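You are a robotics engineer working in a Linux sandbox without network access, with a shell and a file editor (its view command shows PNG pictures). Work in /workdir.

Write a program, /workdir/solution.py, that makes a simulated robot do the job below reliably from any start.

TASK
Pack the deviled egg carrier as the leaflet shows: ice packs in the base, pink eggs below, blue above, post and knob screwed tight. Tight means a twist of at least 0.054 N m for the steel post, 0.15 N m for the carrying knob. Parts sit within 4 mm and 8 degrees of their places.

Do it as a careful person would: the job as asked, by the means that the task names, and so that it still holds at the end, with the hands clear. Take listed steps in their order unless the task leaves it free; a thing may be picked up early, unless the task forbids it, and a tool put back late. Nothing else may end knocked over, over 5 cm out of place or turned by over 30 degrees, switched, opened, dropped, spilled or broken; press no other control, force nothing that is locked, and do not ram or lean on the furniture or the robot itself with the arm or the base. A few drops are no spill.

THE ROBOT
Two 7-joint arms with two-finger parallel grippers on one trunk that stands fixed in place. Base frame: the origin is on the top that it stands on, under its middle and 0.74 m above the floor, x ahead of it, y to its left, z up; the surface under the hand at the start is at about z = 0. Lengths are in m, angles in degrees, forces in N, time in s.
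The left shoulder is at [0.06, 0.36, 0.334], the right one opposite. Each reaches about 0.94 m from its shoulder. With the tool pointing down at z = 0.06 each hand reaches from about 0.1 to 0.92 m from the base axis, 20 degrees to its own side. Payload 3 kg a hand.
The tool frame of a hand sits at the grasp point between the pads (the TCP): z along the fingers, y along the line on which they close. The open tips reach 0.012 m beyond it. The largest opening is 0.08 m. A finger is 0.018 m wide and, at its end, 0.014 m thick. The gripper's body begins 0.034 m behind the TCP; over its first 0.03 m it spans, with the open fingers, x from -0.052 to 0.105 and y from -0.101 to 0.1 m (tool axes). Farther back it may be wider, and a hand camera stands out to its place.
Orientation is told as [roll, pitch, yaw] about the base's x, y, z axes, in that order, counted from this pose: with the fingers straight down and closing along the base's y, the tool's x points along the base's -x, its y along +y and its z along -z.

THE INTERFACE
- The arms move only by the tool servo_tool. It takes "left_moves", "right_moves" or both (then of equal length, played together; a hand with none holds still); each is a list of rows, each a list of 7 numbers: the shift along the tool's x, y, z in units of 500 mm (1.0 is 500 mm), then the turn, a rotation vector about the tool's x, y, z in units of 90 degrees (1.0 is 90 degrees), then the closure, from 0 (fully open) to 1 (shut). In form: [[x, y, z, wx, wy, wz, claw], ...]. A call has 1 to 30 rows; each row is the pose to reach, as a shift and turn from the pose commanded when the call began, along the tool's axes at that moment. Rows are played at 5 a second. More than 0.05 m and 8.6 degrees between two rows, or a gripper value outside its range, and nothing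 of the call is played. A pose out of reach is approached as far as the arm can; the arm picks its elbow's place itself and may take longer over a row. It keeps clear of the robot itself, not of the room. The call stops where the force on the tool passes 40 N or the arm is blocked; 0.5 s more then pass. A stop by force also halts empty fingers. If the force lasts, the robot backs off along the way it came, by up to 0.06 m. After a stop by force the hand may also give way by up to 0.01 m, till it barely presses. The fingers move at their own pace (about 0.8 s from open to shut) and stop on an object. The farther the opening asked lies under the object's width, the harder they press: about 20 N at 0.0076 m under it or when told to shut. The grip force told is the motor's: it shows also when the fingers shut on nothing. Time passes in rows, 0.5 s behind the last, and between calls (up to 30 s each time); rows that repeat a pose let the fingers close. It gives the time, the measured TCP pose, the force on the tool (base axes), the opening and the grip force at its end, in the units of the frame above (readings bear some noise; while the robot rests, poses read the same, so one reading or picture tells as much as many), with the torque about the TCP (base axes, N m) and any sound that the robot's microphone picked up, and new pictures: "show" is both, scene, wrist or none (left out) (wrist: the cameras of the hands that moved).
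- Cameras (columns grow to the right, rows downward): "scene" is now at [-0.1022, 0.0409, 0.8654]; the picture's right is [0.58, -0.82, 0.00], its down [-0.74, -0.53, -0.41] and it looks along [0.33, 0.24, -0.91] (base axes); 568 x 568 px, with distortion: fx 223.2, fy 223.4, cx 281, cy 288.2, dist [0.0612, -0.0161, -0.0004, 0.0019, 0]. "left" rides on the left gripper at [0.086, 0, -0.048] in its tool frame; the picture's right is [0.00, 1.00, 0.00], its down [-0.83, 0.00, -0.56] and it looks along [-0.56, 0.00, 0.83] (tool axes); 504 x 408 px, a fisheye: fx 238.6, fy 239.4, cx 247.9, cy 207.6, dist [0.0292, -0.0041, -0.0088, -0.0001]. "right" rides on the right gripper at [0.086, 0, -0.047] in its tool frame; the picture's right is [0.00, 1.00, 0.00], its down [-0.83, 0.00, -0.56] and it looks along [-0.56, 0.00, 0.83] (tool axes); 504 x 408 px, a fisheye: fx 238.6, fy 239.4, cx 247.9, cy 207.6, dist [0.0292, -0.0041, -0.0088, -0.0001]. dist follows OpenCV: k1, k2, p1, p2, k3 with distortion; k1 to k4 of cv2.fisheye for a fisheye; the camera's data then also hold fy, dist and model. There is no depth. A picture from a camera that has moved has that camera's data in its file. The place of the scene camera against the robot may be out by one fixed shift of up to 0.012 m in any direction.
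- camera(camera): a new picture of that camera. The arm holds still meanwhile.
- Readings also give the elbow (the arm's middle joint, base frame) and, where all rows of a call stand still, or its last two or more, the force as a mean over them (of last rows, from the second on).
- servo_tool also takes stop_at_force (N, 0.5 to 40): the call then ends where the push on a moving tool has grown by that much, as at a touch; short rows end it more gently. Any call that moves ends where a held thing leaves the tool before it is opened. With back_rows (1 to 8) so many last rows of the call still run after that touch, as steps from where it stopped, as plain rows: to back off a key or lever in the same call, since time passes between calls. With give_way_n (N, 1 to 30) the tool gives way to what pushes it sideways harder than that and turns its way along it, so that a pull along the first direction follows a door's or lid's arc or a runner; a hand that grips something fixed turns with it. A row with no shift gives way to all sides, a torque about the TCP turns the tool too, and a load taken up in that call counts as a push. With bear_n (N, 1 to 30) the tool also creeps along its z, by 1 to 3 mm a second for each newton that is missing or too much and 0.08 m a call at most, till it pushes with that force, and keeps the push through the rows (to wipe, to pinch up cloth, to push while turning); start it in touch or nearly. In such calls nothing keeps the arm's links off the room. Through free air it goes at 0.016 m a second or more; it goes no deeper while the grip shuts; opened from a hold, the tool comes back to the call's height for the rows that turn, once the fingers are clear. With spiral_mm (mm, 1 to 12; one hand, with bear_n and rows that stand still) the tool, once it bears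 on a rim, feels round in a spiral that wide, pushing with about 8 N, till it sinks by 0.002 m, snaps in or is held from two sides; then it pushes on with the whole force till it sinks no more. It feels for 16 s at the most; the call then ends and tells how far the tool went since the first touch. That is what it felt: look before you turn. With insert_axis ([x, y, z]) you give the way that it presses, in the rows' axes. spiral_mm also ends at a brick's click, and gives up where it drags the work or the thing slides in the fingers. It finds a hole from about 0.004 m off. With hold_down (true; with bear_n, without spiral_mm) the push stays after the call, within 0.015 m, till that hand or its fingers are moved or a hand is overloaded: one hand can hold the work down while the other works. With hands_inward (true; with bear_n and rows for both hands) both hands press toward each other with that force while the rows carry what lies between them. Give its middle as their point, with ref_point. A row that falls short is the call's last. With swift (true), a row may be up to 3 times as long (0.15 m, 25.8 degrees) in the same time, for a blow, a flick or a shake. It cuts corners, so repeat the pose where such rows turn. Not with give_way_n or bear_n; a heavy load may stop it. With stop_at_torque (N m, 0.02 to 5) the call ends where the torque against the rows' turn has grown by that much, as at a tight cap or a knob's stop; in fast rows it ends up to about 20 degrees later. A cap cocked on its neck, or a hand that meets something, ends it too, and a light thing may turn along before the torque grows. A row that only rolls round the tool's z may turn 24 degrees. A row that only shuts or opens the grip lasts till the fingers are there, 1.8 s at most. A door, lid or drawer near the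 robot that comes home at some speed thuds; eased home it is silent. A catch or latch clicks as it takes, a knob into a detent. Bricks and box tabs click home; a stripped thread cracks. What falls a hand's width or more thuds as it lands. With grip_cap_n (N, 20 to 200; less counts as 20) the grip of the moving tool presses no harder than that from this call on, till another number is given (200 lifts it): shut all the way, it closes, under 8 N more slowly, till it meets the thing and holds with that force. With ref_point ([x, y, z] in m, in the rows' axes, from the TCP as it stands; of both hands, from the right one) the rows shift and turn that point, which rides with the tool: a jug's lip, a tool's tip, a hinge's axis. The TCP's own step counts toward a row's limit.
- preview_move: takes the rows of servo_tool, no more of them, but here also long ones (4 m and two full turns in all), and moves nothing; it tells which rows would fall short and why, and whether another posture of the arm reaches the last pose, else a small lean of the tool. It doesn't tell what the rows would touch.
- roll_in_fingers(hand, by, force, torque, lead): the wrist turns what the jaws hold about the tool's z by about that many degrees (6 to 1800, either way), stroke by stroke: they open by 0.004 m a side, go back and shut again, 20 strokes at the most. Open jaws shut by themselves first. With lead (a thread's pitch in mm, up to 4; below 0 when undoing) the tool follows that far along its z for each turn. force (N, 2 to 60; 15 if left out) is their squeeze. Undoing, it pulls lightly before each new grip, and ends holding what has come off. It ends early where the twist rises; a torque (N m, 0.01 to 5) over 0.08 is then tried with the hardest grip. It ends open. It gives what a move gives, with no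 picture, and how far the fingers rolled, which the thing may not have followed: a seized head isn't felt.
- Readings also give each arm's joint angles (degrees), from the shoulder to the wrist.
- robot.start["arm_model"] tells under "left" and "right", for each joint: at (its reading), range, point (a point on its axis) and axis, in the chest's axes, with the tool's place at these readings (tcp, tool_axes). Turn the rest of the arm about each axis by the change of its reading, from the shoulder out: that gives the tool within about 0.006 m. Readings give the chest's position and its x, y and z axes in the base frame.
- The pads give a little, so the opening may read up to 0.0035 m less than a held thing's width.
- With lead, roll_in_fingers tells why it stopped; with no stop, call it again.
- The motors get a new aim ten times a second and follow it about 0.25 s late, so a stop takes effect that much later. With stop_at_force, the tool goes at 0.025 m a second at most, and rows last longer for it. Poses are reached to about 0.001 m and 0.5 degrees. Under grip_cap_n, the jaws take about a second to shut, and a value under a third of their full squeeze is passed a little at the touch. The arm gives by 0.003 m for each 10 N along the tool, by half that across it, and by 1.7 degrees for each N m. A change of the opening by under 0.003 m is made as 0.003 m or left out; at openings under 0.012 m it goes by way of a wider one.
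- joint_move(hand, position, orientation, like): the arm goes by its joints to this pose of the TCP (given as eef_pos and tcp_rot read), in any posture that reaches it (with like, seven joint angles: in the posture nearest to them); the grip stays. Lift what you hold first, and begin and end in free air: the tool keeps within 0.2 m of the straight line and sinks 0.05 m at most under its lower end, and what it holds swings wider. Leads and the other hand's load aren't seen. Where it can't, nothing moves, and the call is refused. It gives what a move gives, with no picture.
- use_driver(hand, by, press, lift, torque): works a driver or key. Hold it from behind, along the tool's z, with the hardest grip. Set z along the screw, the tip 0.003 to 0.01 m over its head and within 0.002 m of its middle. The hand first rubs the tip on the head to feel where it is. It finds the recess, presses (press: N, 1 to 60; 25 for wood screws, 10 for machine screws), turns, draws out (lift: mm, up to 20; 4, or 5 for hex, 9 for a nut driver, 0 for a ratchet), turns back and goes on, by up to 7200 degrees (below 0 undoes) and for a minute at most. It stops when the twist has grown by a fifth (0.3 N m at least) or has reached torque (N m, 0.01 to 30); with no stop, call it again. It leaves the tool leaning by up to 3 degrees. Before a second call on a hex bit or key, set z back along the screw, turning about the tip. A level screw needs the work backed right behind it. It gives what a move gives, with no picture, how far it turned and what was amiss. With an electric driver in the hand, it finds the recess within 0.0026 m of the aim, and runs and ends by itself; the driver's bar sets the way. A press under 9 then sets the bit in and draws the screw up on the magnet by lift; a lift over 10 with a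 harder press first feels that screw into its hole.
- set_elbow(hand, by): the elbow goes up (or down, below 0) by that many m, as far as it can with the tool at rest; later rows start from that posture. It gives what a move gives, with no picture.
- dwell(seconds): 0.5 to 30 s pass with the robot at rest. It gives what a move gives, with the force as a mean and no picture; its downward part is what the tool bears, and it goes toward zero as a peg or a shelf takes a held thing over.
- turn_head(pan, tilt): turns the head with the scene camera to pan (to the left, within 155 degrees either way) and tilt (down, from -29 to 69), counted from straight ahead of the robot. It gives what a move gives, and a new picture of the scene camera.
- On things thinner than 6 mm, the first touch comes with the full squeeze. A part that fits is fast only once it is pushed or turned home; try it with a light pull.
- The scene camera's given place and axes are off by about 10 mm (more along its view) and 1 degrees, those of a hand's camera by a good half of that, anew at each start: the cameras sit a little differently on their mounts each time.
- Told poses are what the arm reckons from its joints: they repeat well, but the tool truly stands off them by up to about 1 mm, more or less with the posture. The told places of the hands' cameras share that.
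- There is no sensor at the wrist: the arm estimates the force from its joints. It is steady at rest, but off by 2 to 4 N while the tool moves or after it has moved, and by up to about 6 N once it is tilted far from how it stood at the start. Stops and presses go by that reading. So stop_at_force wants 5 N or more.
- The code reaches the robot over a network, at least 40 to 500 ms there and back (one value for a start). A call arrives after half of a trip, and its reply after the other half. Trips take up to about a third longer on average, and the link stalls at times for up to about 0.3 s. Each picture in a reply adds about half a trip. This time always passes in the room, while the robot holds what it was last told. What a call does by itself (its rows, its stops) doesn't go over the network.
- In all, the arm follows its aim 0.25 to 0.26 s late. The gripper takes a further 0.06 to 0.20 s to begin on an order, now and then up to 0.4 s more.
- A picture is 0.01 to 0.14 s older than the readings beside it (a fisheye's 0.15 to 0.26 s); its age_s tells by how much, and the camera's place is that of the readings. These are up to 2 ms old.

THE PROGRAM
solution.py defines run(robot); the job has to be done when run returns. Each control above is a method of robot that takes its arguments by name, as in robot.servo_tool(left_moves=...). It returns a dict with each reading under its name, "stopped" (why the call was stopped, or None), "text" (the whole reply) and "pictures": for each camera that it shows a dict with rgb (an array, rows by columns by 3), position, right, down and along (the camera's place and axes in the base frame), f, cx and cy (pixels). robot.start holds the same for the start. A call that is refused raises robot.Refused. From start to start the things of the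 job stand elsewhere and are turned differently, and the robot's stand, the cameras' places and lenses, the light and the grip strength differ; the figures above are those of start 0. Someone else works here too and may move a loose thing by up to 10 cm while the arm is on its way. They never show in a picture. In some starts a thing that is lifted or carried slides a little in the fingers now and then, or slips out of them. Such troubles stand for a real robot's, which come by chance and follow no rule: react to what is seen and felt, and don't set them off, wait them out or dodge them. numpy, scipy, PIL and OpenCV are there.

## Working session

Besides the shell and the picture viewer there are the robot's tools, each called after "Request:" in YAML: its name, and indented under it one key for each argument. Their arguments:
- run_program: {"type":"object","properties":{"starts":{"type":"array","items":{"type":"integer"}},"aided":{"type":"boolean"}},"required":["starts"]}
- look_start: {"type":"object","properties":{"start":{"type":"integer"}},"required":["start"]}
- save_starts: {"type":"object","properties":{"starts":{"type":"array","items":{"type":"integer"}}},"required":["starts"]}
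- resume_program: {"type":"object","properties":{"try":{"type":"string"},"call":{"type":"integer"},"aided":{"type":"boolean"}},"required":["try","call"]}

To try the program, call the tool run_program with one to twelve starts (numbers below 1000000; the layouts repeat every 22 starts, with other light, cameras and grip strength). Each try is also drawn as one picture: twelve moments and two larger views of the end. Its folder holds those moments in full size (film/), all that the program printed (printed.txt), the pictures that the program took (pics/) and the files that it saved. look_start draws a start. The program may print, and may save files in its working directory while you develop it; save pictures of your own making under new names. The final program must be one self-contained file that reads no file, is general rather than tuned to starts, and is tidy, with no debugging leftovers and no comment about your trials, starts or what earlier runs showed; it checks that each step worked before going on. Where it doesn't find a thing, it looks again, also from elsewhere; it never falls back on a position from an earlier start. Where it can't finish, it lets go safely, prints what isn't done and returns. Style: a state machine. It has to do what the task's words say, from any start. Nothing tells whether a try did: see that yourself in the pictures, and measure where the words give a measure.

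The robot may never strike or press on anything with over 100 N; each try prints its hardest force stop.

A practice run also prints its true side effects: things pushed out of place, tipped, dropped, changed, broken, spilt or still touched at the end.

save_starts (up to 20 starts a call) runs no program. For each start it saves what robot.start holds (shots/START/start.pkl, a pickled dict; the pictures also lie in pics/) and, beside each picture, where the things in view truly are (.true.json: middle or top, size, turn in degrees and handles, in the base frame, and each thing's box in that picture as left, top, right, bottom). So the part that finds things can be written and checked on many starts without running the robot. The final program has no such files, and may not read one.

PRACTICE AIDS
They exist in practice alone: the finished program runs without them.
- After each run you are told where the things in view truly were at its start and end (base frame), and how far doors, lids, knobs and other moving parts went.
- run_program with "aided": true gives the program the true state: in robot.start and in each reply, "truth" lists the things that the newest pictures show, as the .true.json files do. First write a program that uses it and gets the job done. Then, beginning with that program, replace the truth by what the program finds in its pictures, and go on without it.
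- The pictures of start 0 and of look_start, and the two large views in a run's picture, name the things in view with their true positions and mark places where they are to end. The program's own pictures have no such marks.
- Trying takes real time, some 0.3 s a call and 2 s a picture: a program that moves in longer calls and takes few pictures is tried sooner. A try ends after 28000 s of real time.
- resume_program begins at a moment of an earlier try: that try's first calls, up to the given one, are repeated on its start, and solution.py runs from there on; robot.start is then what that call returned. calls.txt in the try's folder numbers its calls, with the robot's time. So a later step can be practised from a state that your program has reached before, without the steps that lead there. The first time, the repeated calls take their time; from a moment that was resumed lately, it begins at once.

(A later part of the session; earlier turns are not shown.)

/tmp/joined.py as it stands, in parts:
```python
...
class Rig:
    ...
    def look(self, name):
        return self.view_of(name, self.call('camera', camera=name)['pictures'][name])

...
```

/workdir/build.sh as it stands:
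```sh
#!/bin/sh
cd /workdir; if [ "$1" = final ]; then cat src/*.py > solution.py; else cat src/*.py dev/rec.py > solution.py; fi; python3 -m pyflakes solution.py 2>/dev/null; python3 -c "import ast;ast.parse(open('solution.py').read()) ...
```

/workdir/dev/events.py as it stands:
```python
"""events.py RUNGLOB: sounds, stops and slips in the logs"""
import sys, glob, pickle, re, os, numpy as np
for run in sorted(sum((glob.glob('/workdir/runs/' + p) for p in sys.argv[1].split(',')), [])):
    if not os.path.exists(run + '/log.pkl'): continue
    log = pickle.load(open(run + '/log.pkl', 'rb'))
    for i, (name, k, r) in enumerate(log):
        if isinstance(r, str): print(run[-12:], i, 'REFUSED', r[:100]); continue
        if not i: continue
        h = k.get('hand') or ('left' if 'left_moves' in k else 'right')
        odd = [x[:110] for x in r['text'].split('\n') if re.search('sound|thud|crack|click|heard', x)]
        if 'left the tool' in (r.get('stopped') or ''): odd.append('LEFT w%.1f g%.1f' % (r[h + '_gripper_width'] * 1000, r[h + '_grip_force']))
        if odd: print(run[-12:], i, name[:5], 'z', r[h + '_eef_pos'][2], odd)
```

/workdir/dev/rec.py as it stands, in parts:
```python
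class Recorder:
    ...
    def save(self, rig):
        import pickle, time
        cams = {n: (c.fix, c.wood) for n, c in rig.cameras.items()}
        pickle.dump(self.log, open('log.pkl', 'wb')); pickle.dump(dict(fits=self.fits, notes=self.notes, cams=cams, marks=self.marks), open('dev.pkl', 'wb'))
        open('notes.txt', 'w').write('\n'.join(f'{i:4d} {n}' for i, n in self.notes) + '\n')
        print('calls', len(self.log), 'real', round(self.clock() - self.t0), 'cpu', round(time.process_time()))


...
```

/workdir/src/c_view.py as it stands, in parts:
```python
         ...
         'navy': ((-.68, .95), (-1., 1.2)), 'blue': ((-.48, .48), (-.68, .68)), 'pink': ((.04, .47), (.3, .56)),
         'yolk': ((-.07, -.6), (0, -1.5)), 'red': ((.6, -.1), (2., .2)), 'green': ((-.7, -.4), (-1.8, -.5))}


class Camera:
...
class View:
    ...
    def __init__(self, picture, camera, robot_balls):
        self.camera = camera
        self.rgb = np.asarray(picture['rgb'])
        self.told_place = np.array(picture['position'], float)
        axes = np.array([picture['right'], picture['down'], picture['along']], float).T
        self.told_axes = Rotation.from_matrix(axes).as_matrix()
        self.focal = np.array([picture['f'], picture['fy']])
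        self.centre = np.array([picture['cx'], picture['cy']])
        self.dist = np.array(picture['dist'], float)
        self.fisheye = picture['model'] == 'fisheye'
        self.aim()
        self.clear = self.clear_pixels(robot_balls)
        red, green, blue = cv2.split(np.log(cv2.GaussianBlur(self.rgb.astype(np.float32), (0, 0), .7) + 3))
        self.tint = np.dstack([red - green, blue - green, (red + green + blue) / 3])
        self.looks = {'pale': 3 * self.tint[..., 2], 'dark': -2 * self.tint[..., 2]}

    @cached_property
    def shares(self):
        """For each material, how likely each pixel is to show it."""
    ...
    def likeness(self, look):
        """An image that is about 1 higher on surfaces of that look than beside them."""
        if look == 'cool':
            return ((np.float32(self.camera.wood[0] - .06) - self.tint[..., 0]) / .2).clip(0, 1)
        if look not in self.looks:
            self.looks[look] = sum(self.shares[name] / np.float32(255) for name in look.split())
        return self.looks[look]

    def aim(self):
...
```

```bash
cd /workdir && cat src/k_job.py; cat runs/048_start190/notes.txt
```

```text
# ---------------------------------------------------------------------------------------------------------------------
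# The state machine
# ---------------------------------------------------------------------------------------------------------------------

TRIES = 7
MOVES = 24
FINGER_TIP = .012
THREAD_PITCH_MM = 1.25
SQUARE = 1.5
SKEWS = [pose(yaw=yaw) for yaw in (0, 7, -7, 14, -14)]


@dataclass(frozen=True)
class Thread:
    turns: int    # full turns after which it must have come home
    stop: float   # the twist in N m at which the running-in ends
    extra: float  # the further turn that makes it tight


THREADS = {POST: Thread(8, .1, 30), KNOB: Thread(12, .2, 60)}


class Packer(Worker):
    """Each state is a method that returns the next state. Trouble in any of them leads to a recovery."""

    def __init__(self, robot):
        super().__init__(robot)
        self.step = None
        self.tuned = False
        self.failures = self.moves = 0  # since the job last got on

    def run(self):
        state = self.get_bearings
        while state:
            try:
                state = state()
            except Trouble as trouble:
                self.say(f'trouble in {state.__name__}: {trouble}')
                state = self.after_trouble(state, trouble)

    def after_trouble(self, state, trouble):
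        self.failures += 1
        if state in (self.take, self.put):
            self.planner.shunned.append((self.plan.hand, (self.plan.take if state == self.take else self.plan.put).tool))
        if state == self.give_up:
            return None
        if self.failures >= TRIES or not self.planner:
            return self.give_up
        return self.retry if isinstance(trouble, Setback) and self.tuned and self.failures % 2 else self.recover

    def say(self, words):
        print(f'{self.rig.state["time"]:5.0f} s  {words}')

    def got_on(self, words):
        self.say(words)
        self.failures = self.moves = 0
        self.planner.shunned.clear()

    def pack(self, thing, step):
        seat = nearest_seat(thing, step, self.table)
        skew = wrapped(yaw_of(thing.frame) - yaw_of(seat), 180) if len(self.table.stack) == UPPER_TRAY else 0
        thing.frame = seat @ pose(yaw=skew)
        self.table.loose.remove(thing)
        self.table.stack.append(thing)
        self.got_on(f'{step.name} is in place')

    # Finding ---------------------------------------------------------------------------------------------------------

    def get_bearings(self):
        """Finds the walls, before any arm moves."""
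        rig = self.rig
        views = [rig.view_of(hand, rig.state['pictures'][hand]) for hand in HANDS]
        for pan in (None, 35, 0, 65):
            if pan is not None:
                views.append(rig.view_of('scene', rig.call('turn_head', pan=pan, tilt=60)['pictures']['scene']))
            learn_wood(views)
            walls = find_walls(views)
            if walls is not None:
                break
        else:
            raise Trouble('the walls are not to be seen')
        self.table = Table(walls - .012)
        for hand in HANDS:
            self.parked[hand] = Space(hand, self.table.walls, []).free_postures(pose(*PARKING[hand]) @ DOWN, .01)[0]
        self.planner = Planner(self.table, self.parked)
        return self.survey

    def survey(self):
        """Looks over the table with both hand cameras, and again from other sides while a part is missing."""
        table, views = self.table, []
        for _ in range(2):
            views += self.look_round()
            if not self.tuned:
                self.tune(views)
            missing, step = take_stock(views, table), next_step(table)
            if step and step.kind in missing and BASE not in missing:
                missing = [] if find_astray(step.kind, views, table, free_seats(step, table)[0][2, 3]) else missing
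            if not missing:
                break
            self.say('not found: ' + ', '.join(kind.name for kind in missing))
        if BASE in missing:
            raise Trouble('the base is not to be found')
        return self.choose

    def tune(self, views):
        """Learns how the hand cameras sit: from the survey's views, then also from close ones of base and trays."""
        table = self.table
        calibrate(views, shared_details(views))
        learn_wood(views)
        walls = find_walls(views)
        table.walls = table.walls if walls is None else walls
        take_stock(views, table)
        if table.stack:
            things = [table.base, *table.lying(TRAY)]
            for hand in HANDS[::-1]:
                nearest = min(things, key=lambda thing: abs(np.hypot(*(thing.frame[:3, 3] - SHOULDER[hand])[:2]) - .45))
                views = views + self.circle(hand, nearest.frame, lean=0, distance=.22, count=3)
            calibrate(views, shared_details(views), things)
            self.tuned = True

    def choose(self):
        """Picks what is to be done next."""
        table, step = self.table, next_step(self.table)
        self.moves += 1
        if self.moves > MOVES:
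            return self.give_up
        if table.stack[-1].kind in THREADS and not table.stack[-1].home:
            return self.screw
        if not step:
            return self.finish
        for thing in table.lying(step.kind):
            if sits(thing, step, table, strict=self.failures < 2):
                self.pack(thing, step)
                return self.choose
        if step.kind is COVER and not table.stack[UPPER_TRAY].home:
            return self.square_up
        self.plan, self.step = next_move(self.planner, {hand: self.rig.joints(hand) for hand in HANDS})
        if self.plan is None:
            raise Trouble(f'no way is found to bring the {step.name} to its place')
        if self.step and step.kind is TRAY and any(thing.kind is PACK and not thing.home for thing in table.stack):
            return self.press
        return self.take

    # Moving a thing --------------------------------------------------------------------------------------------------

    def take(self):
        """Looks at the thing from close by, then grips and lifts it."""
        rig, table, plan = self.rig, self.table, self.plan
        hand, thing, handling = plan.hand, plan.thing, HANDLING[plan.thing.kind]
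        self.reach(hand, plan.take.hover, plan.grip.width + handling.play)
        seen = min(table.lying(BLOCK), key=lambda block: apart(block.frame, thing.frame)) if thing.kind is POST else thing
        change = self.look_for(seen, [rig.look(hand)], FLAT if tilt_of(seen.frame) < 1 else FREE / 4)
        if seen is not thing:
            table.note(thing, change @ thing.frame)
        tool = change @ plan.take.tool
        if apart(tool, plan.take.tool) > .006 or turn_between(tool, plan.take.tool) > 12:
            return self.choose
        self.approach(hand, tool)
        self.grip(hand, thing, plan.grip.width)
        self.taken_at = tool
        self.lift(self.step.rise if self.step and astray(thing, table) else handling.rise)
        return self.put

    def put(self):
        """Carries the thing to its goal, aims by one picture of both, lowers it and lets go."""
        rig, table, plan, step = self.rig, self.table, self.plan, self.step
        hand, thing, space = plan.hand, plan.thing, self.loaded_space()
        self.travel(hand, self.viewpoint(space), space)
        self.check_hold()
        view, planned = rig.look(hand), np.linalg.inv(plan.grip.tool)
        in_tool, aim = self.in_hand(view), plan.put.tool @ planned
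        if step:
            aim = self.look_for_guide(view) @ aim
        self.travel(hand, plan.put.raised, space)
        tool = aim @ np.linalg.inv(planned if in_tool is None else in_tool)
        if not step:
            self.lower(tool, plan.goal.rise, .006)
        elif step.kind is PACK:
            self.slot_in(tool, aim, step.rise, step.slack)
        else:
            self.lower(tool, step.rise, step.slack)
            self.settle(tool, aim)
        table.note(thing, aim)
        self.let_go(hand, plan.grip.width + HANDLING[thing.kind].release)
        if step:
            return self.check
        table.note(thing, level(aim, 0.))
        self.look_for(thing, [rig.look(hand)])
        self.say(f'{thing.kind.name} is set down elsewhere')
        return self.choose

    def settle(self, tool, frame):
        """Brings a lowered part to rest on its seat before it is let go."""
        hand, kind = self.plan.hand, self.step.kind
        if len(self.table.stack) == LOWER_TRAY:
            self.work_in(hand, TRAY, frame, tool[2, 3])
        elif kind is COVER and self.rig.tool(hand)[2, 3] - tool[2, 3] > SEATED:
            if not self.work_in(hand, COVER, frame, tool[2, 3] + .002):
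                raise Trouble('the cover stays on the rim of the base')
        elif kind is KNOB:
            self.turn(hand, 90, bear_n=5)

    def viewpoint(self, space):
        """The posture from which the hand's camera sees the goal: over it, or drawn back if the load would hide it."""
        plan = self.plan
        if self.step and plan.thing.kind in (TRAY, COVER):
            over = tool_at(plan.hand, plan.put.raised)
            for back, up in itertools.product((.11, .08, .05), (.02, .06)):
                tool = shifted(over, pose(yaw=yaw_of(over))[:3, :3] @ (-back, 0, up))
                joints = nearest_posture(plan.hand, tool, plan.put.raised)
                if joints is not None and space.gap(joints) > .01:
                    return joints
        return plan.put.raised

    def look_for_guide(self, view):
        """How the part that the held thing goes on has moved. A view past a broad load only half counts."""
        guide = self.table.stack[self.step.guide]
        was = guide.frame
        if self.step.kind is COVER and sighted(guide, [view], self.table) is None:
            return SAME
        self.look_for(guide, [view])
        if self.step.kind in (TRAY, COVER) and apart(was, guide.frame) < .004 and turn_between(was, guide.frame) < 2.5:
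            self.table.note(guide, between(was, guide.frame, [.5])[0])
        return guide.frame @ np.linalg.inv(was)

    def check(self):
        """Looks whether the thing that was let go sits in its place: a broad or doubtful one from further sides too."""
        table, step, thing, hand = self.table, self.step, self.plan.thing, self.plan.hand
        if thing.kind in (POST, COVER, KNOB):
            self.pack(thing, step)
            return self.choose
        views = [self.rig.look(hand)]
        if thing.kind is TRAY or not (self.look_at_seat(views) and sits(thing, step, table, strict=True)):
            if not self.look_at_seat(views + self.circle(hand, table.base.frame, *(5, .22) * (thing.kind in EGGS))):
                raise Trouble(f'the {step.name} is not seen in its place')
        if not sits(thing, step, table, strict=self.failures < 2):
            raise Setback(f'the {step.name} does not sit right')
        return self.choose

    def look_at_seat(self, views):
        """Takes note of how the thing that was let go lies on the carrier. Tells if it is seen."""
        table, step, thing = self.table, self.step, self.plan.thing
        thing.frame = nearest_seat(thing, step, table)
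        thing.frame = self.look_for(table.stack[step.guide], views) @ thing.frame
        seen = sighted(thing, views, table, FREE / 4, turns=SKEWS if thing.kind is TRAY else [SAME])
        if seen is not None:
            thing.frame = seen
        return seen is not None

    # Work on the carrier ---------------------------------------------------------------------------------------------

    def press(self):
        """Feels with shut fingers whether an ice pack is down between its brackets, and works it in."""
        pack = next(thing for thing in self.table.stack if thing.kind is PACK and not thing.home)
        hand, landing = self.planner.upright_over(pack, PACK.tiers[0][2] + FINGER_TIP, 0.)
        self.reach(hand, landing.hover, 0.)
        tool = self.look_for(self.table.base, [self.rig.look(hand)]) @ landing.tool
        self.rig.glide(hand, tool @ pose(z=-.025))
        self.feel_to(hand, tool @ pose(z=.002))
        down = self.rig.tool(hand)[2, 3] - tool[2, 3] < SEATED / 2
        pack.home = down or self.work_in(hand, PACK, pack.frame, tool[2, 3])
        self.let_go(hand, 0.)
        if not pack.home:
            raise Setback('an ice pack stays caught on an edge')
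        return self.choose

    def square_up(self):
        """Looks how the upper tray lies over the base, and turns it square so that the cover goes over both."""
        table, tray, grip = self.table, self.table.stack[UPPER_TRAY], HANDLING[TRAY].grips[0]
        opening = grip.width + HANDLING[TRAY].release
        hand, landing = self.planner.upright_over(tray, grip.tool[2, 3] + .004, opening)
        views = self.circle(hand, table.base.frame)
        change = self.look_for(table.base, views, turns=SKEWS[:3])
        seen = sighted(tray, views, table, turns=SKEWS)
        if seen is None:
            raise Trouble('the upper tray is not seen')
        table.note(tray, pose(*tray.frame[:3, 3], yaw_of(seen)), alone=True)
        skew = wrapped(yaw_of(seen) - yaw_of(table.base.frame), 180)
        tray.home = abs(skew) < SQUARE * (1 + self.moves / 6)
        if not tray.home:
            self.reach(hand, landing.hover, opening)
            self.approach(hand, change @ landing.tool)
            self.grip(hand, tray, grip.width)
            self.turn(hand, skew)
            self.let_go(hand, opening)
            table.note(tray, tray.frame @ pose(yaw=-skew), alone=True)
        return self.choose

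    def screw(self):
        """Runs the post or the knob in till it stops at once when tried again, then turns it tight."""
        rig, table, thing = self.rig, self.table, self.table.stack[-1]
        thread, handling = THREADS[thing.kind], HANDLING[thing.kind]
        grip = handling.grips[0]
        opening = grip.width + handling.play
        hand, landing = self.planner.upright_over(thing, grip.tool[2, 3] + .004, opening)
        self.reach(hand, landing.hover, opening)
        guide = table.stack[STEPS[len(table.stack) - 2].guide]
        tool = self.look_for(guide, [rig.look(hand)]) @ landing.tool
        self.approach(hand, tool)
        rig.set_opening(hand, 0.)
        if abs(rig.opening(hand) - grip.width) > .004:
            table.stack.remove(thing)
            raise Trouble(f'the {thing.kind.name} does not stand on its thread')
        turned = 0.
        while turned < 360 * thread.turns:
            reply = rig.call('roll_in_fingers', hand=hand, by=720, force=15, torque=thread.stop, lead=THREAD_PITCH_MM)
            turned += max(reply['fingers rolled'], 90)
            tool[:3, 3] = rig.tool(hand)[:3, 3]
            rig.set_opening(hand, opening)
            rig.swing(hand, nearest_posture(hand, tool, landing.hover, 180))
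            if reply['stopped'] and reply['fingers rolled'] < 30:
                break
        else:
            raise Trouble(f'the {thing.kind.name} does not come home')
        self.grip(hand, thing, grip.width)
        self.turn(hand, thread.extra, bear_n=8)
        self.let_go(hand, opening)
        thing.home = True
        self.got_on(f'{thing.kind.name} is tight')
        self.look_for(guide, [rig.look(hand)], turns=SKEWS)
        return self.choose

    # Ending ----------------------------------------------------------------------------------------------------------

    def finish(self):
        """Looks whether the knob has come down on the cover, and takes the hands away."""
        table, knob = self.table, self.table.stack[-1]
        views = self.circle(min(HANDS, key=lambda hand: self.rig.tool(hand)[2, 3]), table.base.frame)
        self.look_for(table.base, views, turns=SKEWS)
        seen = sighted(knob, views, table, FREE / 4)
        if seen is None or seen[2, 3] > knob.frame[2, 3] + TOLERANCE:
            knob.home = False
            raise Setback('the knob is not seen down on the cover')
        for hand in HANDS:
            self.park(hand)
        self.say('the carrier is packed')

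    def retry(self):
        """Puts back what is held and draws the hands clear."""
        if self.taken_at is not None:
            self.put_back()
        self.draw_back()
        return self.choose

    def recover(self):
        """The same, but then looks at the table afresh."""
        self.retry()
        for tray in self.table.stack[UPPER_TRAY:UPPER_TRAY + 1]:
            tray.home = False
        return self.survey

    def give_up(self):
        stack = self.table.stack if self.table else []
        undone = [f'tightening the {thing.kind.name}' for thing in stack if thing.kind in THREADS and not thing.home]
        self.say('not done: ' + ', '.join(undone + [step.name for step in STEPS[max(len(stack) - 1, 0):]]))
        if self.planner:
            self.retry()
            for hand in HANDS:
                self.park(hand)


def run(robot):
    Packer(robot).run()
  45    87 s  PLAN left ice pack at [ 0.475  0.457 -0.   ] lean 15 width 0.029 cost 2.4 
  63   128 s     off by [-0.1  2.6  0.4] mm, turned -2.0, tilted 0.7 True
  63   128 s     off by [-0.1  2.6  0.4] mm, turned -2.0, tilted 0.7 True
  63   128 s  ice pack is in place
  63   128 s  PLAN left ice pack at [ 0.411  0.434 -0.   ] lean 10 width 0.029 cost 2.6 to [0.551 0.731]
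  79   152 s  ice pack is set down elsewhere
  79   152 s  PLAN left ice pack at [ 0.549  0.704 -0.   ] lean 0 width 0.029 cost 2.5 
  96   181 s     off by [ 0.7 -0.8 -0.5] mm, turned 0.2, tilted 1.2 True
  96   181 s     off by [ 0.7 -0.8 -0.5] mm, turned 0.2, tilted 1.2 True
  96   181 s  ice pack is in place
  96   181 s  PLAN left base at [ 0.305  0.423 -0.   ] lean 20 width 0.024 cost 0.5 to [0.42 0.44]
 111   204 s  base is set down elsewhere
 111   204 s  PLAN left tray at [ 0.437  0.257 -0.   ] lean 0 width 0.020 cost 0.4 
 120   219 s  PLAN left tray at [0.276 0.249 0.   ] lean 24 width 0.020 cost 0.9 
 127   229 s  PLAN left tray at [0.276 0.249 0.   ] lean 24 width 0.020 cost 0.9 
 135   243 s  trouble in put: the left arm was stopped on its way: stopped (left hand): the held thing left the tool; the commanded pose is now the measured one
 135   243 s  trouble in recover: the tray has slipped out of the fingers
 162   289 s  not found: tray
 188   338 s  not found: tray
 188   338 s  PLAN left tray at [0.438 0.257 0.   ] lean 24 width 0.020 cost 0.8 
 196   360 s  trouble in take: the tray has slipped out of the fingers
 221   401 s  PLAN left tray at [ 0.447  0.259 -0.   ] lean 0 width 0.020 cost 0.4 
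 246   454 s     off by [-0.2  0.3 -0.3] mm, turned 0.5, tilted 0.2 True
 246   454 s  lower tray is in place
 246   454 s  PLAN left pink egg at [ 0.451  0.754 -0.   ] lean 0 width 0.041 cost 0.7 
 267   485 s     off by [-0.1 -0.4 -0.8] mm, turned 0.1, tilted 0.1 True
 267   485 s     off by [-0.1 -0.4 -0.8] mm, turned 0.1, tilted 0.1 True
 267   485 s  pink egg is in place
 267   485 s  PLAN left pink egg at [ 0.2    0.755 -0.   ] lean 0 width 0.041 cost 0.8 
 284   512 s     off by [ 0.5  0.3 -0.6] mm, turned 0.7, tilted 0.5 True
 284   512 s     off by [ 0.5  0.3 -0.6] mm, turned 0.7, tilted 0.5 True
 284   512 s  pink egg is in place
 284   512 s  PLAN left pink egg at [ 0.336  0.808 -0.   ] lean 0 width 0.054 cost 1.5 
 302   541 s     off by [-0.5  0.8 -0.1] mm, turned 0.6, tilted 0.3 True
 302   541 s     off by [-0.5  0.8 -0.1] mm, turned 0.6, tilted 0.3 True
 302   541 s  pink egg is in place
 302   541 s  PLAN left pink egg at [0.174 0.438 0.   ] lean 55 width 0.042 cost 5.0 
 321   567 s     off by [-0.7 -0.1 -1. ] mm, turned 0.1, tilted 0.5 True
 321   567 s     off by [-0.7 -0.1 -1. ] mm, turned 0.1, tilted 0.5 True
 321   567 s  pink egg is in place
 321   567 s  PLAN left post at [0.248 0.125 0.004] lean 15 width 0.011 cost 0.6 
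 336   592 s  post is in place
 356   853 s  post is tight
 357   853 s  PLAN left tray at [0.36  0.277 0.   ] lean 12 width 0.020 cost 1.8 
 360   889 s  trouble in take: the tray is not where it was
 387   934 s  PLAN left tray at [0.335 0.284 0.   ] lean 12 width 0.020 cost 1.8 
 414   986 s     off by [0.4 0.5 0. ] mm, turned 0.3, tilted 0.3 True
 414   986 s  upper tray is in place
 414   986 s  PLAN left blue egg at [0.299 0.588 0.009] lean 0 width 0.041 cost 1.0 
 439  1027 s     off by [ 0.1  0.3 -1.5] mm, turned -1.4, tilted 2.6 True
 439  1027 s     off by [ 0.1  0.3 -1.5] mm, turned -1.4, tilted 2.6 True
 439  1027 s  blue egg is in place
 439  1027 s  PLAN left blue egg at [ 0.166  0.61  -0.   ] lean 15 width 0.041 cost 1.2 
 461  1060 s     off by [ 0.4 -0.3 -1.4] mm, turned 1.1, tilted 1.6 True
 461  1060 s     off by [ 0.4 -0.3 -1.4] mm, turned 1.1, tilted 1.6 True
 461  1060 s  blue egg is in place
 461  1060 s  PLAN left blue egg at [0.086 0.506 0.   ] lean 55 width 0.041 cost 4.2 
 480  1088 s     off by [ 3.6 -0.9 -0.2] mm, turned 0.5, tilted 0.6 False
 486  1098 s     off by [ 0.1 -0.7 -0.8] mm, turned 0.7, tilted 2.3 True
 486  1098 s  blue egg is in place
 486  1098 s  PLAN left blue egg at [0.42  0.562 0.009] lean 15 width 0.054 cost 2.1 
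 509  1130 s     off by [-0.  -0.2 -0.5] mm, turned 0.4, tilted 0.2 True
 509  1130 s     off by [-0.  -0.2 -0.5] mm, turned 0.4, tilted 0.2 True
 509  1130 s  blue egg is in place
 516  1145 s  PLAN left cover at [ 0.423  0.035 -0.   ] lean 0 width 0.031 cost 0.6 
 534  1181 s  cover is in place
 534  1181 s  PLAN right knob at [ 0.073  0.173 -0.   ] lean 24 width 0.037 cost 1.5 to [0.205 0.03 ]
 553  1211 s  knob is set down elsewhere
 553  1211 s  PLAN left knob at [ 0.205  0.031 -0.   ] lean 0 width 0.037 cost 0.5 
 608  1290 s  knob is in place
 631  1497 s  knob is tight
 641  1514 s  the carrier is packed
```

```bash
cd /workdir && python3 - <<'E'
import re
p='src/c_view.py'; s=open(p).read()
s=s.replace("""        self.looks = {'pale': 3 * self.tint[..., 2], 'dark': -2 * self.tint[..., 2]}
""","")
s=s.replace("""        if look not in self.looks:
            self.looks[look] = sum(self.shares[name] / np.float32(255) for name in look.split())
        return self.looks[look]
""","""        if look in SHADES:
            return SHADES[look] * self.tint[..., 2]
        return sum(self.shares[name] / np.float32(255) for name in look.split())
""")
s=s.replace("""'green': ((-.7, -.4), (-1.8, -.5))}
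""","""'green': ((-.7, -.4), (-1.8, -.5))}
SHADES = {'pale': 3, 'dark': -2}
""")
open(p,'w').write(s)
p='dev/rec.py'; s=open(p).read()
s=s.replace("import pickle, time\n        cams","import pickle, time, resource\n        cams")
s=s.replace("'cpu', round(time.process_time()))","'cpu', round(time.process_time()), 'MB', resource.getrusage(resource.RUSAGE_SELF).ru_maxrss // 1024)")
open(p,'w').write(s)
E
grep -n "looks" src/*.py dev/*.py | grep -v '"""' | head; ./build.sh; cat dev/t_job.py | head -60; ls dev
```

```text
src/d_parts.py:23:    outlines: tuple  # how it looks, as convex pieces: points, look, roughness
2295 solution.py
import sys; sys.path.insert(0,'/workdir/dev')
from t_plan import *
def desc(p):
    z=p.take.tool; return f"{p.hand[0].upper()}:{p.thing.kind.name.split()[-1] if p.thing.kind not in EGGS else p.thing.kind.name[0]}{'' if tilt_of(z)<3 else '/%d'%tilt_of(z)}{'F' if abs(p.take.hover[4])>100 else ''}{'f' if abs(p.put.hover[4])>100 else ''}({p.cost:.1f})"
def apply(tb,p,joints,P):
    F=p.put.tool@np.linalg.inv(p.grip.tool); tb.note(p.thing,level(F,0.)); joints.update(P); joints[p.hand]=p.put.hover
def sim(n):
    tb=world(n); P=parks(tb); pl=Planner(tb,P); joints=dict(P); out=[]; t0=time.time(); worst=0
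    while len(tb.stack)<=len(STEPS) and len(out)<30:
        t=time.time(); p,step=next_move(pl,joints); worst=max(worst,time.time()-t)
        if p is None: out.append('STUCK '+STEPS[len(tb.stack)-1].name); break
        apply(tb,p,joints,P)
        if step:
            p.thing.frame=min(free_seats(step,tb),key=lambda F:apart(F,p.thing.frame)); tb.loose.remove(p.thing); tb.stack.append(p.thing); out.append(desc(p))
        else: out.append('*'+desc(p)+(str(p.thing.frame[:2,3].round(2)) if p.thing.kind is BASE else ''))
    print(n,f'{time.time()-t0:.0f}s/{worst:.0f}s',len(out),' '.join(o for o in out if o[0] in '*S' or float(o.split('(')[1].split(')')[0])>2.9 or 'f(' in o or 'F' in o),flush=True)
if __name__=='__main__':
    for n in map(int,sys.argv[1:]): sim(n)
ba0.py
bench.py
calls.py
cam.py
data.py
eggs.py
events.py
fits.py
fix0.pkl
kin.py
kin_part.py
lay.py
mkworld.py
mock.py
mock2.py
mod.py
p1.py
p10.py
p11.py
p12.py
p13.py
p14.py
p15.py
p2.py
p3.py
p4.py
p5.py
p6.py
p7.py
p8.py
p9.py
packs.py
pics.py
plib.py
q1.py
q10.py
q11.py
q12.py
q2.py
q3.py
q4.py
q5.py
q6.py
q7.py
q8.py
q9.py
qlib.py
rec.py
replay.py
resume.py
rolls.py
s1.py
stats.py
t_cal.py
t_cand.py
t_close.py
t_err.py
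t_find.py
t_job.py
t_plan.py
t_shape.py
t_wall.py
t_wood.py
t_world.py
tints.pkl
truecal.py
worst.py
yaws.py
```

Request:
run_program:
  starts: [334,358,381,405,428,451,474]

```text
start 334: the program ran to its end; ended at 532 s after 276 calls; force stops 0; side effects: none; picture: runs/049_start334/film.png
truly, at the start (base frame, m): carrier base middle [0.299, 0.429, 0.017], turned -89.0 degrees; ice pack middle [0.416, 0.44, 0.01], turned -94.0 degrees; ice pack middle [0.485, 0.416, 0.01], turned -93.0 degrees; egg tray middle [0.28, 0.229, 0.021], turned -84.0 degrees; pink deviled egg middle [0.158, 0.643, 0.019], turned -118.0 degrees; pink deviled egg middle [0.082, 0.666, 0.016], turned 28.0 degrees; pink deviled egg middle [0.339, 0.574, 0.026], turned -88.0 degrees; pink deviled egg middle [0.376, 0.782, 0.016], turned -124.0 degrees; egg tray middle [0.435, 0.265, 0.021], turned -90.0 degrees; blue deviled egg middle [0.176, 0.549, 0.026], turned -33.0 degrees; blue deviled egg middle [0.265, 0.781, 0.016], turned 58.0 degrees; blue deviled egg middle [0.39, 0.663, 0.026], turned -40.0 degrees; blue deviled egg middle [0.405, 0.572, 0.026], turned -95.0 degrees; clear cover middle [0.514, 0.027, 0.054], turned -159.0 degrees; steel post middle [0.177, 0.043, 0.066], turned -119.0 degrees; carrying knob middle [0.167, 0.208, 0.017], turned -66.0 degrees
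truly, at the end (base frame, m): carrier base middle [0.408, 0.249, 0.017], turned -90.0 degrees; ice pack middle [0.444, 0.426, 0.01], turned -95.0 degrees; ice pack middle [0.485, 0.416, 0.01], turned -93.0 degrees; egg tray middle [0.294, 0.045, 0.021], turned 0.0 degrees; pink deviled egg middle [0.158, 0.643, 0.019], turned -118.0 degrees; pink deviled egg middle [0.082, 0.666, 0.016], turned 28.0 degrees; pink deviled egg middle [0.339, 0.574, 0.026], turned -88.0 degrees; pink deviled egg middle [0.376, 0.782, 0.016], turned -124.0 degrees; egg tray middle [0.099, 0.794, 0.021], turned -180.0 degrees; blue deviled egg middle [0.176, 0.549, 0.026], turned -33.0 degrees; blue deviled egg middle [0.265, 0.781, 0.016], turned 58.0 degrees; blue deviled egg middle [0.39, 0.663, 0.026], turned -40.0 degrees; blue deviled egg middle [0.405, 0.572, 0.026], turned -95.0 degrees; clear cover middle [0.514, 0.027, 0.054], turned -159.0 degrees; steel post middle [0.177, 0.043, 0.066], turned -119.0 degrees; carrying knob middle [0.167, 0.208, 0.017], turned -66.0 degrees
  103 s  trouble in take: the fingers did not get down to the grip
  266 s  trouble in take: the base has slipped out of the fingers
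  336 s  trouble in choose: no way is found to bring the ice pack to its place
  377 s  trouble in choose: no way is found to bring the ice pack to its place
  428 s  trouble in choose: no way is found to bring the ice pack to its place
  474 s  trouble in choose: no way is found to bring the ice pack to its place
  523 s  trouble in choose: no way is found to bring the ice pack to its place
  523 s  not done: ice pack, ice pack, lower tray, pink egg, pink egg, pink egg, pink egg, post, upper tray, b
calls 277 real 815 cpu 87 MB 553

start 358: the program ran to its end; ended at 1011 s after 480 calls; force stops 0; side effects: none; picture: runs/049_start358/film.png
truly, at the start (base frame, m): carrier base middle [0.307, 0.55, 0.017], turned -90.0 degrees; ice pack middle [0.418, 0.572, 0.01], turned -82.0 degrees; ice pack middle [0.489, 0.556, 0.01], turned -85.0 degrees; egg tray middle [0.234, 0.347, 0.021], turned -94.0 degrees; pink deviled egg middle [0.454, 0.9, 0.016], turned 151.0 degrees; pink deviled egg middle [0.124, 0.523, 0.016], turned -177.0 degrees; pink deviled egg middle [0.323, 0.78, 0.026], turned 135.0 degrees; pink deviled egg middle [0.294, 0.895, 0.016], turned -172.0 degrees; egg tray middle [0.41, 0.344, 0.021], turned -76.0 degrees; blue deviled egg middle [0.338, 0.675, 0.026], turned -66.0 degrees; blue deviled egg middle [0.116, 0.661, 0.016], turned -8.0 degrees; blue deviled egg middle [0.535, 0.806, 0.016], turned -121.0 degrees; blue deviled egg middle [0.413, 0.777, 0.026], turned -142.0 degrees; clear cover middle [0.509, 0.131, 0.054], turned 82.0 degrees; steel post middle [0.244, 0.151, 0.066], turned -94.0 degrees; carrying knob middle [0.35, 0.178, 0.017], turned 150.0 degrees
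truly, at the end (base frame, m): carrier base middle [0.381, 0.538, 0.017], turned -94.0 degrees; egg tray middle [0.381, 0.538, 0.091], turned -93.0 degrees; pink deviled egg middle [0.343, 0.501, 0.046], turned 86.0 degrees; pink deviled egg middle [0.415, 0.497, 0.046], turned 87.0 degrees; pink deviled egg middle [0.419, 0.576, 0.046], turned 88.0 degrees; egg tray middle [0.381, 0.538, 0.049], turned -93.0 degrees; blue deviled egg middle [0.42, 0.574, 0.088], turned -93.0 degrees; blue deviled egg middle [0.415, 0.497, 0.088], turned -94.0 degrees; blue deviled egg middle [0.344, 0.501, 0.088], turned -94.0 degrees; blue deviled egg middle [0.348, 0.579, 0.088], turned -94.0 degrees; clear cover middle [0.381, 0.539, 0.077], turned 86.0 degrees; carrying knob middle [0.381, 0.538, 0.147], turned 93.0 degrees
 1011 s  the carrier is packed
calls 481 real 1740 cpu 52 MB 655

start 381: the program ran to its end; ended at 1034 s after 509 calls; force stops 0; side effects: none; picture: runs/049_start381/film.png
truly, at the start (base frame, m): carrier base middle [0.297, 0.145, 0.017], turned -90.0 degrees; ice pack middle [0.136, 0.121, 0.01], turned 32.0 degrees; ice pack middle [0.475, 0.148, 0.01], turned -88.0 degrees; egg tray middle [0.27, -0.035, 0.021], turned -86.0 degrees; pink deviled egg middle [0.411, 0.097, 0.016], turned 151.0 degrees; pink deviled egg middle [0.418, 0.242, 0.019], turned 6.0 degrees; pink deviled egg middle [0.311, 0.497, 0.016], turned -133.0 degrees; pink deviled egg middle [0.423, 0.52, 0.016], turned -119.0 degrees; egg tray middle [0.434, -0.041, 0.021], turned -83.0 degrees; blue deviled egg middle [0.153, 0.249, 0.016], turned 28.0 degrees; blue deviled egg middle [0.293, 0.307, 0.026], turned -98.0 degrees; blue deviled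 egg middle [0.414, 0.383, 0.026], turned 115.0 degrees; blue deviled egg middle [0.235, 0.401, 0.026], turned -61.0 degrees; clear cover middle [0.404, -0.255, 0.054], turned -176.0 degrees; steel post middle [0.263, -0.17, 0.066], turned -89.0 degrees; carrying knob middle [0.154, -0.162, 0.017], turned 121.0 degrees
truly, at the end (base frame, m): carrier base middle [0.301, 0.138, 0.017], turned -93.0 degrees; egg tray middle [0.301, 0.138, 0.049], turned -93.0 degrees; pink deviled egg middle [0.334, 0.097, 0.046], turned -93.0 degrees; pink deviled egg middle [0.264, 0.1, 0.046], turned 88.0 degrees; egg tray middle [0.301, 0.138, 0.091], turned -93.0 degrees; blue deviled egg middle [0.267, 0.178, 0.088], turned -93.0 degrees; blue deviled egg middle [0.263, 0.101, 0.088], turned 88.0 degrees; blue deviled egg middle [0.339, 0.175, 0.088], turned 88.0 degrees; blue deviled egg middle [0.335, 0.096, 0.088], turned -93.0 degrees; clear cover middle [0.301, 0.138, 0.077], turned -93.0 degrees; steel post middle [0.301, 0.138, 0.082], turned -62.0 degrees; carrying knob middle [0.301, 0.138, 0.147], turned -28.0 degrees
  731 s  trouble in take: the knob is not where it was
 1034 s  the carrier is packed
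calls 510 real 1687 cpu 54 MB 259

start 405: the program ran to its end; ended at 1181 s after 591 calls; force stops 0; side effects: none; picture: runs/049_start405/film.png
truly, at the start (base frame, m): carrier base middle [0.304, 0.137, 0.017], turned -89.0 degrees; ice pack middle [0.41, 0.137, 0.01], turned -94.0 degrees; ice pack middle [0.479, 0.139, 0.01], turned 80.0 degrees; egg tray middle [0.202, -0.037, 0.021], turned -89.0 degrees; pink deviled egg middle [0.139, 0.189, 0.016], turned 159.0 degrees; pink deviled egg middle [0.223, 0.388, 0.026], turned 167.0 degrees; pink deviled egg middle [0.477, 0.37, 0.026], turned 23.0 degrees; pink deviled egg middle [0.443, 0.476, 0.016], turned -89.0 degrees; egg tray middle [0.388, -0.063, 0.021], turned -101.0 degrees; blue deviled egg middle [0.288, 0.284, 0.026], turned -152.0 degrees; blue deviled egg middle [0.32, 0.499, 0.016], turned 22.0 degrees; blue deviled egg middle [0.385, 0.367, 0.026], turned -87.0 degrees; blue deviled egg middle [0.416, 0.241, 0.02], turned -74.0 degrees; clear cover middle [0.555, -0.29, 0.054], turned -5.0 degrees; steel post middle [0.275, -0.296, 0.066], turned -59.0 degrees; carrying knob middle [0.32, -0.206, 0.017], turned 81.0 degrees
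truly, at the end (base frame, m): carrier base middle [0.351, 0.137, 0.017], turned -95.0 degrees; egg tray middle [0.35, 0.137, 0.049], turned -94.0 degrees; pink deviled egg middle [0.311, 0.101, 0.046], turned 80.0 degrees; pink deviled egg middle [0.384, 0.095, 0.046], turned 85.0 degrees; egg tray middle [0.35, 0.137, 0.091], turned -93.0 degrees; blue deviled egg middle [0.383, 0.096, 0.088], turned 88.0 degrees; blue deviled egg middle [0.312, 0.101, 0.088], turned 87.0 degrees; blue deviled egg middle [0.317, 0.178, 0.088], turned -94.0 degrees; blue deviled egg middle [0.389, 0.173, 0.088], turned 84.0 degrees; clear cover middle [0.35, 0.137, 0.077], turned 85.0 degrees; steel post middle [0.351, 0.137, 0.082], turned -5.0 degrees; carrying knob middle [0.351, 0.137, 0.147], turned -11.0 degrees
 1181 s  the carrier is packed
calls 592 real 1941 cpu 55 MB 270

start 428: the program ran to its end; ended at 1067 s after 500 calls; force stops 0; side effects: none; picture: runs/049_start428/film.png
truly, at the start (base frame, m): carrier base middle [0.3, 0.445, 0.017], turned -92.0 degrees; ice pack middle [0.423, 0.454, 0.01], turned -90.0 degrees; ice pack middle [0.474, 0.445, 0.01], turned -88.0 degrees; egg tray middle [0.259, 0.274, 0.021], turned -94.0 degrees; pink deviled egg middle [0.155, 0.454, 0.016], turned -3.0 degrees; pink deviled egg middle [0.23, 0.703, 0.026], turned 155.0 degrees; pink deviled egg middle [0.415, 0.588, 0.026], turned 17.0 degrees; pink deviled egg middle [0.451, 0.667, 0.026], turned -94.0 degrees; egg tray middle [0.427, 0.269, 0.021], turned -83.0 degrees; blue deviled egg middle [0.405, 0.787, 0.016], turned -41.0 degrees; blue deviled egg middle [0.18, 0.606, 0.016], turned 6.0 degrees; blue deviled egg middle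 [0.324, 0.66, 0.026], turned 144.0 degrees; blue deviled egg middle [0.607, 0.708, 0.016], turned -160.0 degrees; clear cover middle [0.443, 0.037, 0.054], turned -22.0 degrees; steel post middle [0.297, 0.041, 0.066], turned -85.0 degrees; carrying knob middle [0.046, 0.203, 0.017], turned 115.0 degrees
truly, at the end (base frame, m): carrier base middle [0.411, 0.46, 0.017], turned -94.0 degrees; egg tray middle [0.412, 0.46, 0.091], turned -94.0 degrees; pink deviled egg middle [0.444, 0.419, 0.046], turned -94.0 degrees; pink deviled egg middle [0.372, 0.424, 0.046], turned 85.0 degrees; egg tray middle [0.411, 0.46, 0.049], turned -94.0 degrees; blue deviled egg middle [0.379, 0.501, 0.088], turned -94.0 degrees; blue deviled egg middle [0.45, 0.496, 0.088], turned 86.0 degrees; blue deviled egg middle [0.445, 0.419, 0.088], turned -94.0 degrees; blue deviled egg middle [0.373, 0.423, 0.088], turned -94.0 degrees; clear cover middle [0.411, 0.46, 0.077], turned 86.0 degrees; carrying knob middle [0.411, 0.46, 0.147], turned -114.0 degrees
  578 s  trouble in take: the blue egg is not where it was
 1067 s  the carrier is packed
calls 501 real 1863 cpu 70 MB 292

start 451: the program ran to its end; ended at 1125 s after 519 calls; force stops 0; side effects: none; picture: runs/049_start451/film.png
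truly, at the start (base frame, m): carrier base middle [0.301, 0.431, 0.017], turned -88.0 degrees; ice pack middle [0.416, 0.456, 0.01], turned -80.0 degrees; ice pack middle [0.481, 0.433, 0.01], turned -81.0 degrees; egg tray middle [0.271, 0.251, 0.021], turned -94.0 degrees; pink deviled egg middle [0.453, 0.576, 0.026], turned 100.0 degrees; pink deviled egg middle [0.15, 0.641, 0.016], turned 143.0 degrees; pink deviled egg middle [0.307, 0.738, 0.016], turned 91.0 degrees; pink deviled egg middle [0.428, 0.66, 0.026], turned -167.0 degrees; egg tray middle [0.434, 0.231, 0.021], turned -87.0 degrees; blue deviled egg middle [0.339, 0.661, 0.026], turned 59.0 degrees; blue deviled egg middle [0.057, 0.603, 0.016], turned -101.0 degrees; blue deviled egg middle [0.172, 0.513, 0.016], turned 21.0 degrees; blue deviled egg middle [0.412, 0.777, 0.016], turned 167.0 degrees; clear cover middle [0.479, 0.033, 0.054], turned 93.0 degrees; steel post middle [0.312, 0.03, 0.066], turned -55.0 degrees; carrying knob middle [0.122, 0.185, 0.017], turned -152.0 degrees
truly, at the end (base frame, m): carrier base middle [0.423, 0.429, 0.017], turned -91.0 degrees; egg tray middle [0.423, 0.429, 0.091], turned -93.0 degrees; pink deviled egg middle [0.387, 0.391, 0.046], turned 90.0 degrees; pink deviled egg middle [0.459, 0.389, 0.046], turned 90.0 degrees; pink deviled egg middle [0.46, 0.467, 0.046], turned 89.0 degrees; egg tray middle [0.424, 0.429, 0.049], turned -91.0 degrees; blue deviled egg middle [0.388, 0.47, 0.088], turned 88.0 degrees; blue deviled egg middle [0.386, 0.392, 0.088], turned 86.0 degrees; blue deviled egg middle [0.458, 0.389, 0.088], turned -92.0 degrees; blue deviled egg middle [0.462, 0.466, 0.088], turned 87.0 degrees; clear cover middle [0.424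, 0.429, 0.077], turned 89.0 degrees; carrying knob middle [0.423, 0.429, 0.147], turned -159.0 degrees
  178 s  trouble in put: the left arm was stopped on its way: stopped (left hand): the held thing left the too
  178 s  trouble in recover: the ice pack has slipped out of the fingers
 1125 s  the carrier is packed
calls 520 real 1920 cpu 57 MB 280

start 474: the program ran to its end; ended at 1095 s after 532 calls; force stops 0; side effects: none; picture: runs/049_start474/film.png
truly, at the start (base frame, m): carrier base middle [0.267, 0.34, 0.017], turned -10.0 degrees; ice pack middle [0.386, 0.341, 0.01], turned -95.0 degrees; ice pack middle [0.476, 0.326, 0.01], turned -91.0 degrees; egg tray middle [0.281, 0.119, 0.021], turned -95.0 degrees; pink deviled egg middle [0.142, 0.575, 0.016], turned 114.0 degrees; pink deviled egg middle [0.275, 0.578, 0.026], turned -16.0 degrees; pink deviled egg middle [0.385, 0.493, 0.026], turned -87.0 degrees; pink deviled egg middle [0.458, 0.66, 0.016], turned -172.0 degrees; egg tray middle [0.435, 0.165, 0.021], turned -90.0 degrees; blue deviled egg middle [0.276, 0.709, 0.016], turned -154.0 degrees; blue deviled egg middle [0.14, 0.492, 0.016], turned 39.0 degrees; blue deviled egg middle [0.358, 0.675, 0.016], turned 25.0 degrees; blue deviled egg middle [0.474, 0.439, 0.018], turned -162.0 degrees; clear cover middle [0.497, -0.035, 0.054], turned 39.0 degrees; steel post middle [0.234, -0.078, 0.066], turned -85.0 degrees; carrying knob middle [0.125, 0.114, 0.017], turned 78.0 degrees
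truly, at the end (base frame, m): carrier base middle [0.396, 0.32, 0.017], turned -179.0 degrees; egg tray middle [0.396, 0.321, 0.049], turned -178.0 degrees; pink deviled egg middle [0.358, 0.284, 0.046], turned 2.0 degrees; pink deviled egg middle [0.436, 0.286, 0.046], turned -178.0 degrees; egg tray middle [0.396, 0.32, 0.091], turned 1.0 degrees; blue deviled egg middle [0.436, 0.284, 0.088], turned 0.0 degrees; blue deviled egg middle [0.357, 0.283, 0.088], turned -179.0 degrees; blue deviled egg middle [0.434, 0.357, 0.088], turned 1.0 degrees; blue deviled egg middle [0.357, 0.356, 0.088], turned 180.0 degrees; clear cover middle [0.396, 0.321, 0.077], turned 1.0 degrees; carrying knob middle [0.396, 0.32, 0.147], turned -150.0 degrees
 1095 s  the carrier is packed
calls 533 real 1786 cpu 54 MB 258
```

```bash
cd /workdir && cat runs/049_start334/notes.txt && python3 dev/events.py 'runs/049_*' | head -40
```

```text
  43    82 s  PLAN left ice pack at [ 0.416  0.439 -0.   ] lean 15 width 0.029 cost 2.6 
  49   103 s  trouble in take: the fingers did not get down to the grip
  78   150 s  PLAN left tray at [0.435 0.266 0.   ] lean 12 width 0.020 cost 1.5 to [0.1   0.795]
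  98   211 s  tray is set down elsewhere
  98   211 s  PLAN right tray at [ 0.28  0.23 -0.  ] lean 12 width 0.020 cost 0.7 to [0.295 0.045]
 119   249 s  tray is set down elsewhere
 119   249 s  PLAN left base at [ 0.299  0.431 -0.   ] lean 20 width 0.024 cost 0.8 to [0.41 0.25]
 128   266 s  trouble in take: the base has slipped out of the fingers
 153   304 s  PLAN left base at [ 0.3    0.431 -0.   ] lean 20 width 0.024 cost 2.8 to [0.41 0.25]
 171   336 s  base is set down elsewhere
 171   336 s  trouble in choose: no way is found to bring the ice pack to its place
 196   377 s  trouble in choose: no way is found to bring the ice pack to its place
 223   428 s  trouble in choose: no way is found to bring the ice pack to its place
 249   474 s  trouble in choose: no way is found to bring the ice pack to its place
 275   523 s  trouble in choose: no way is found to bring the ice pack to its place
 275   523 s  not done: ice pack, ice pack, lower tray, pink egg, pink egg, pink egg, pink egg, post, upper tray, blue egg, blue egg, blue egg, blue egg, cover, knob
```

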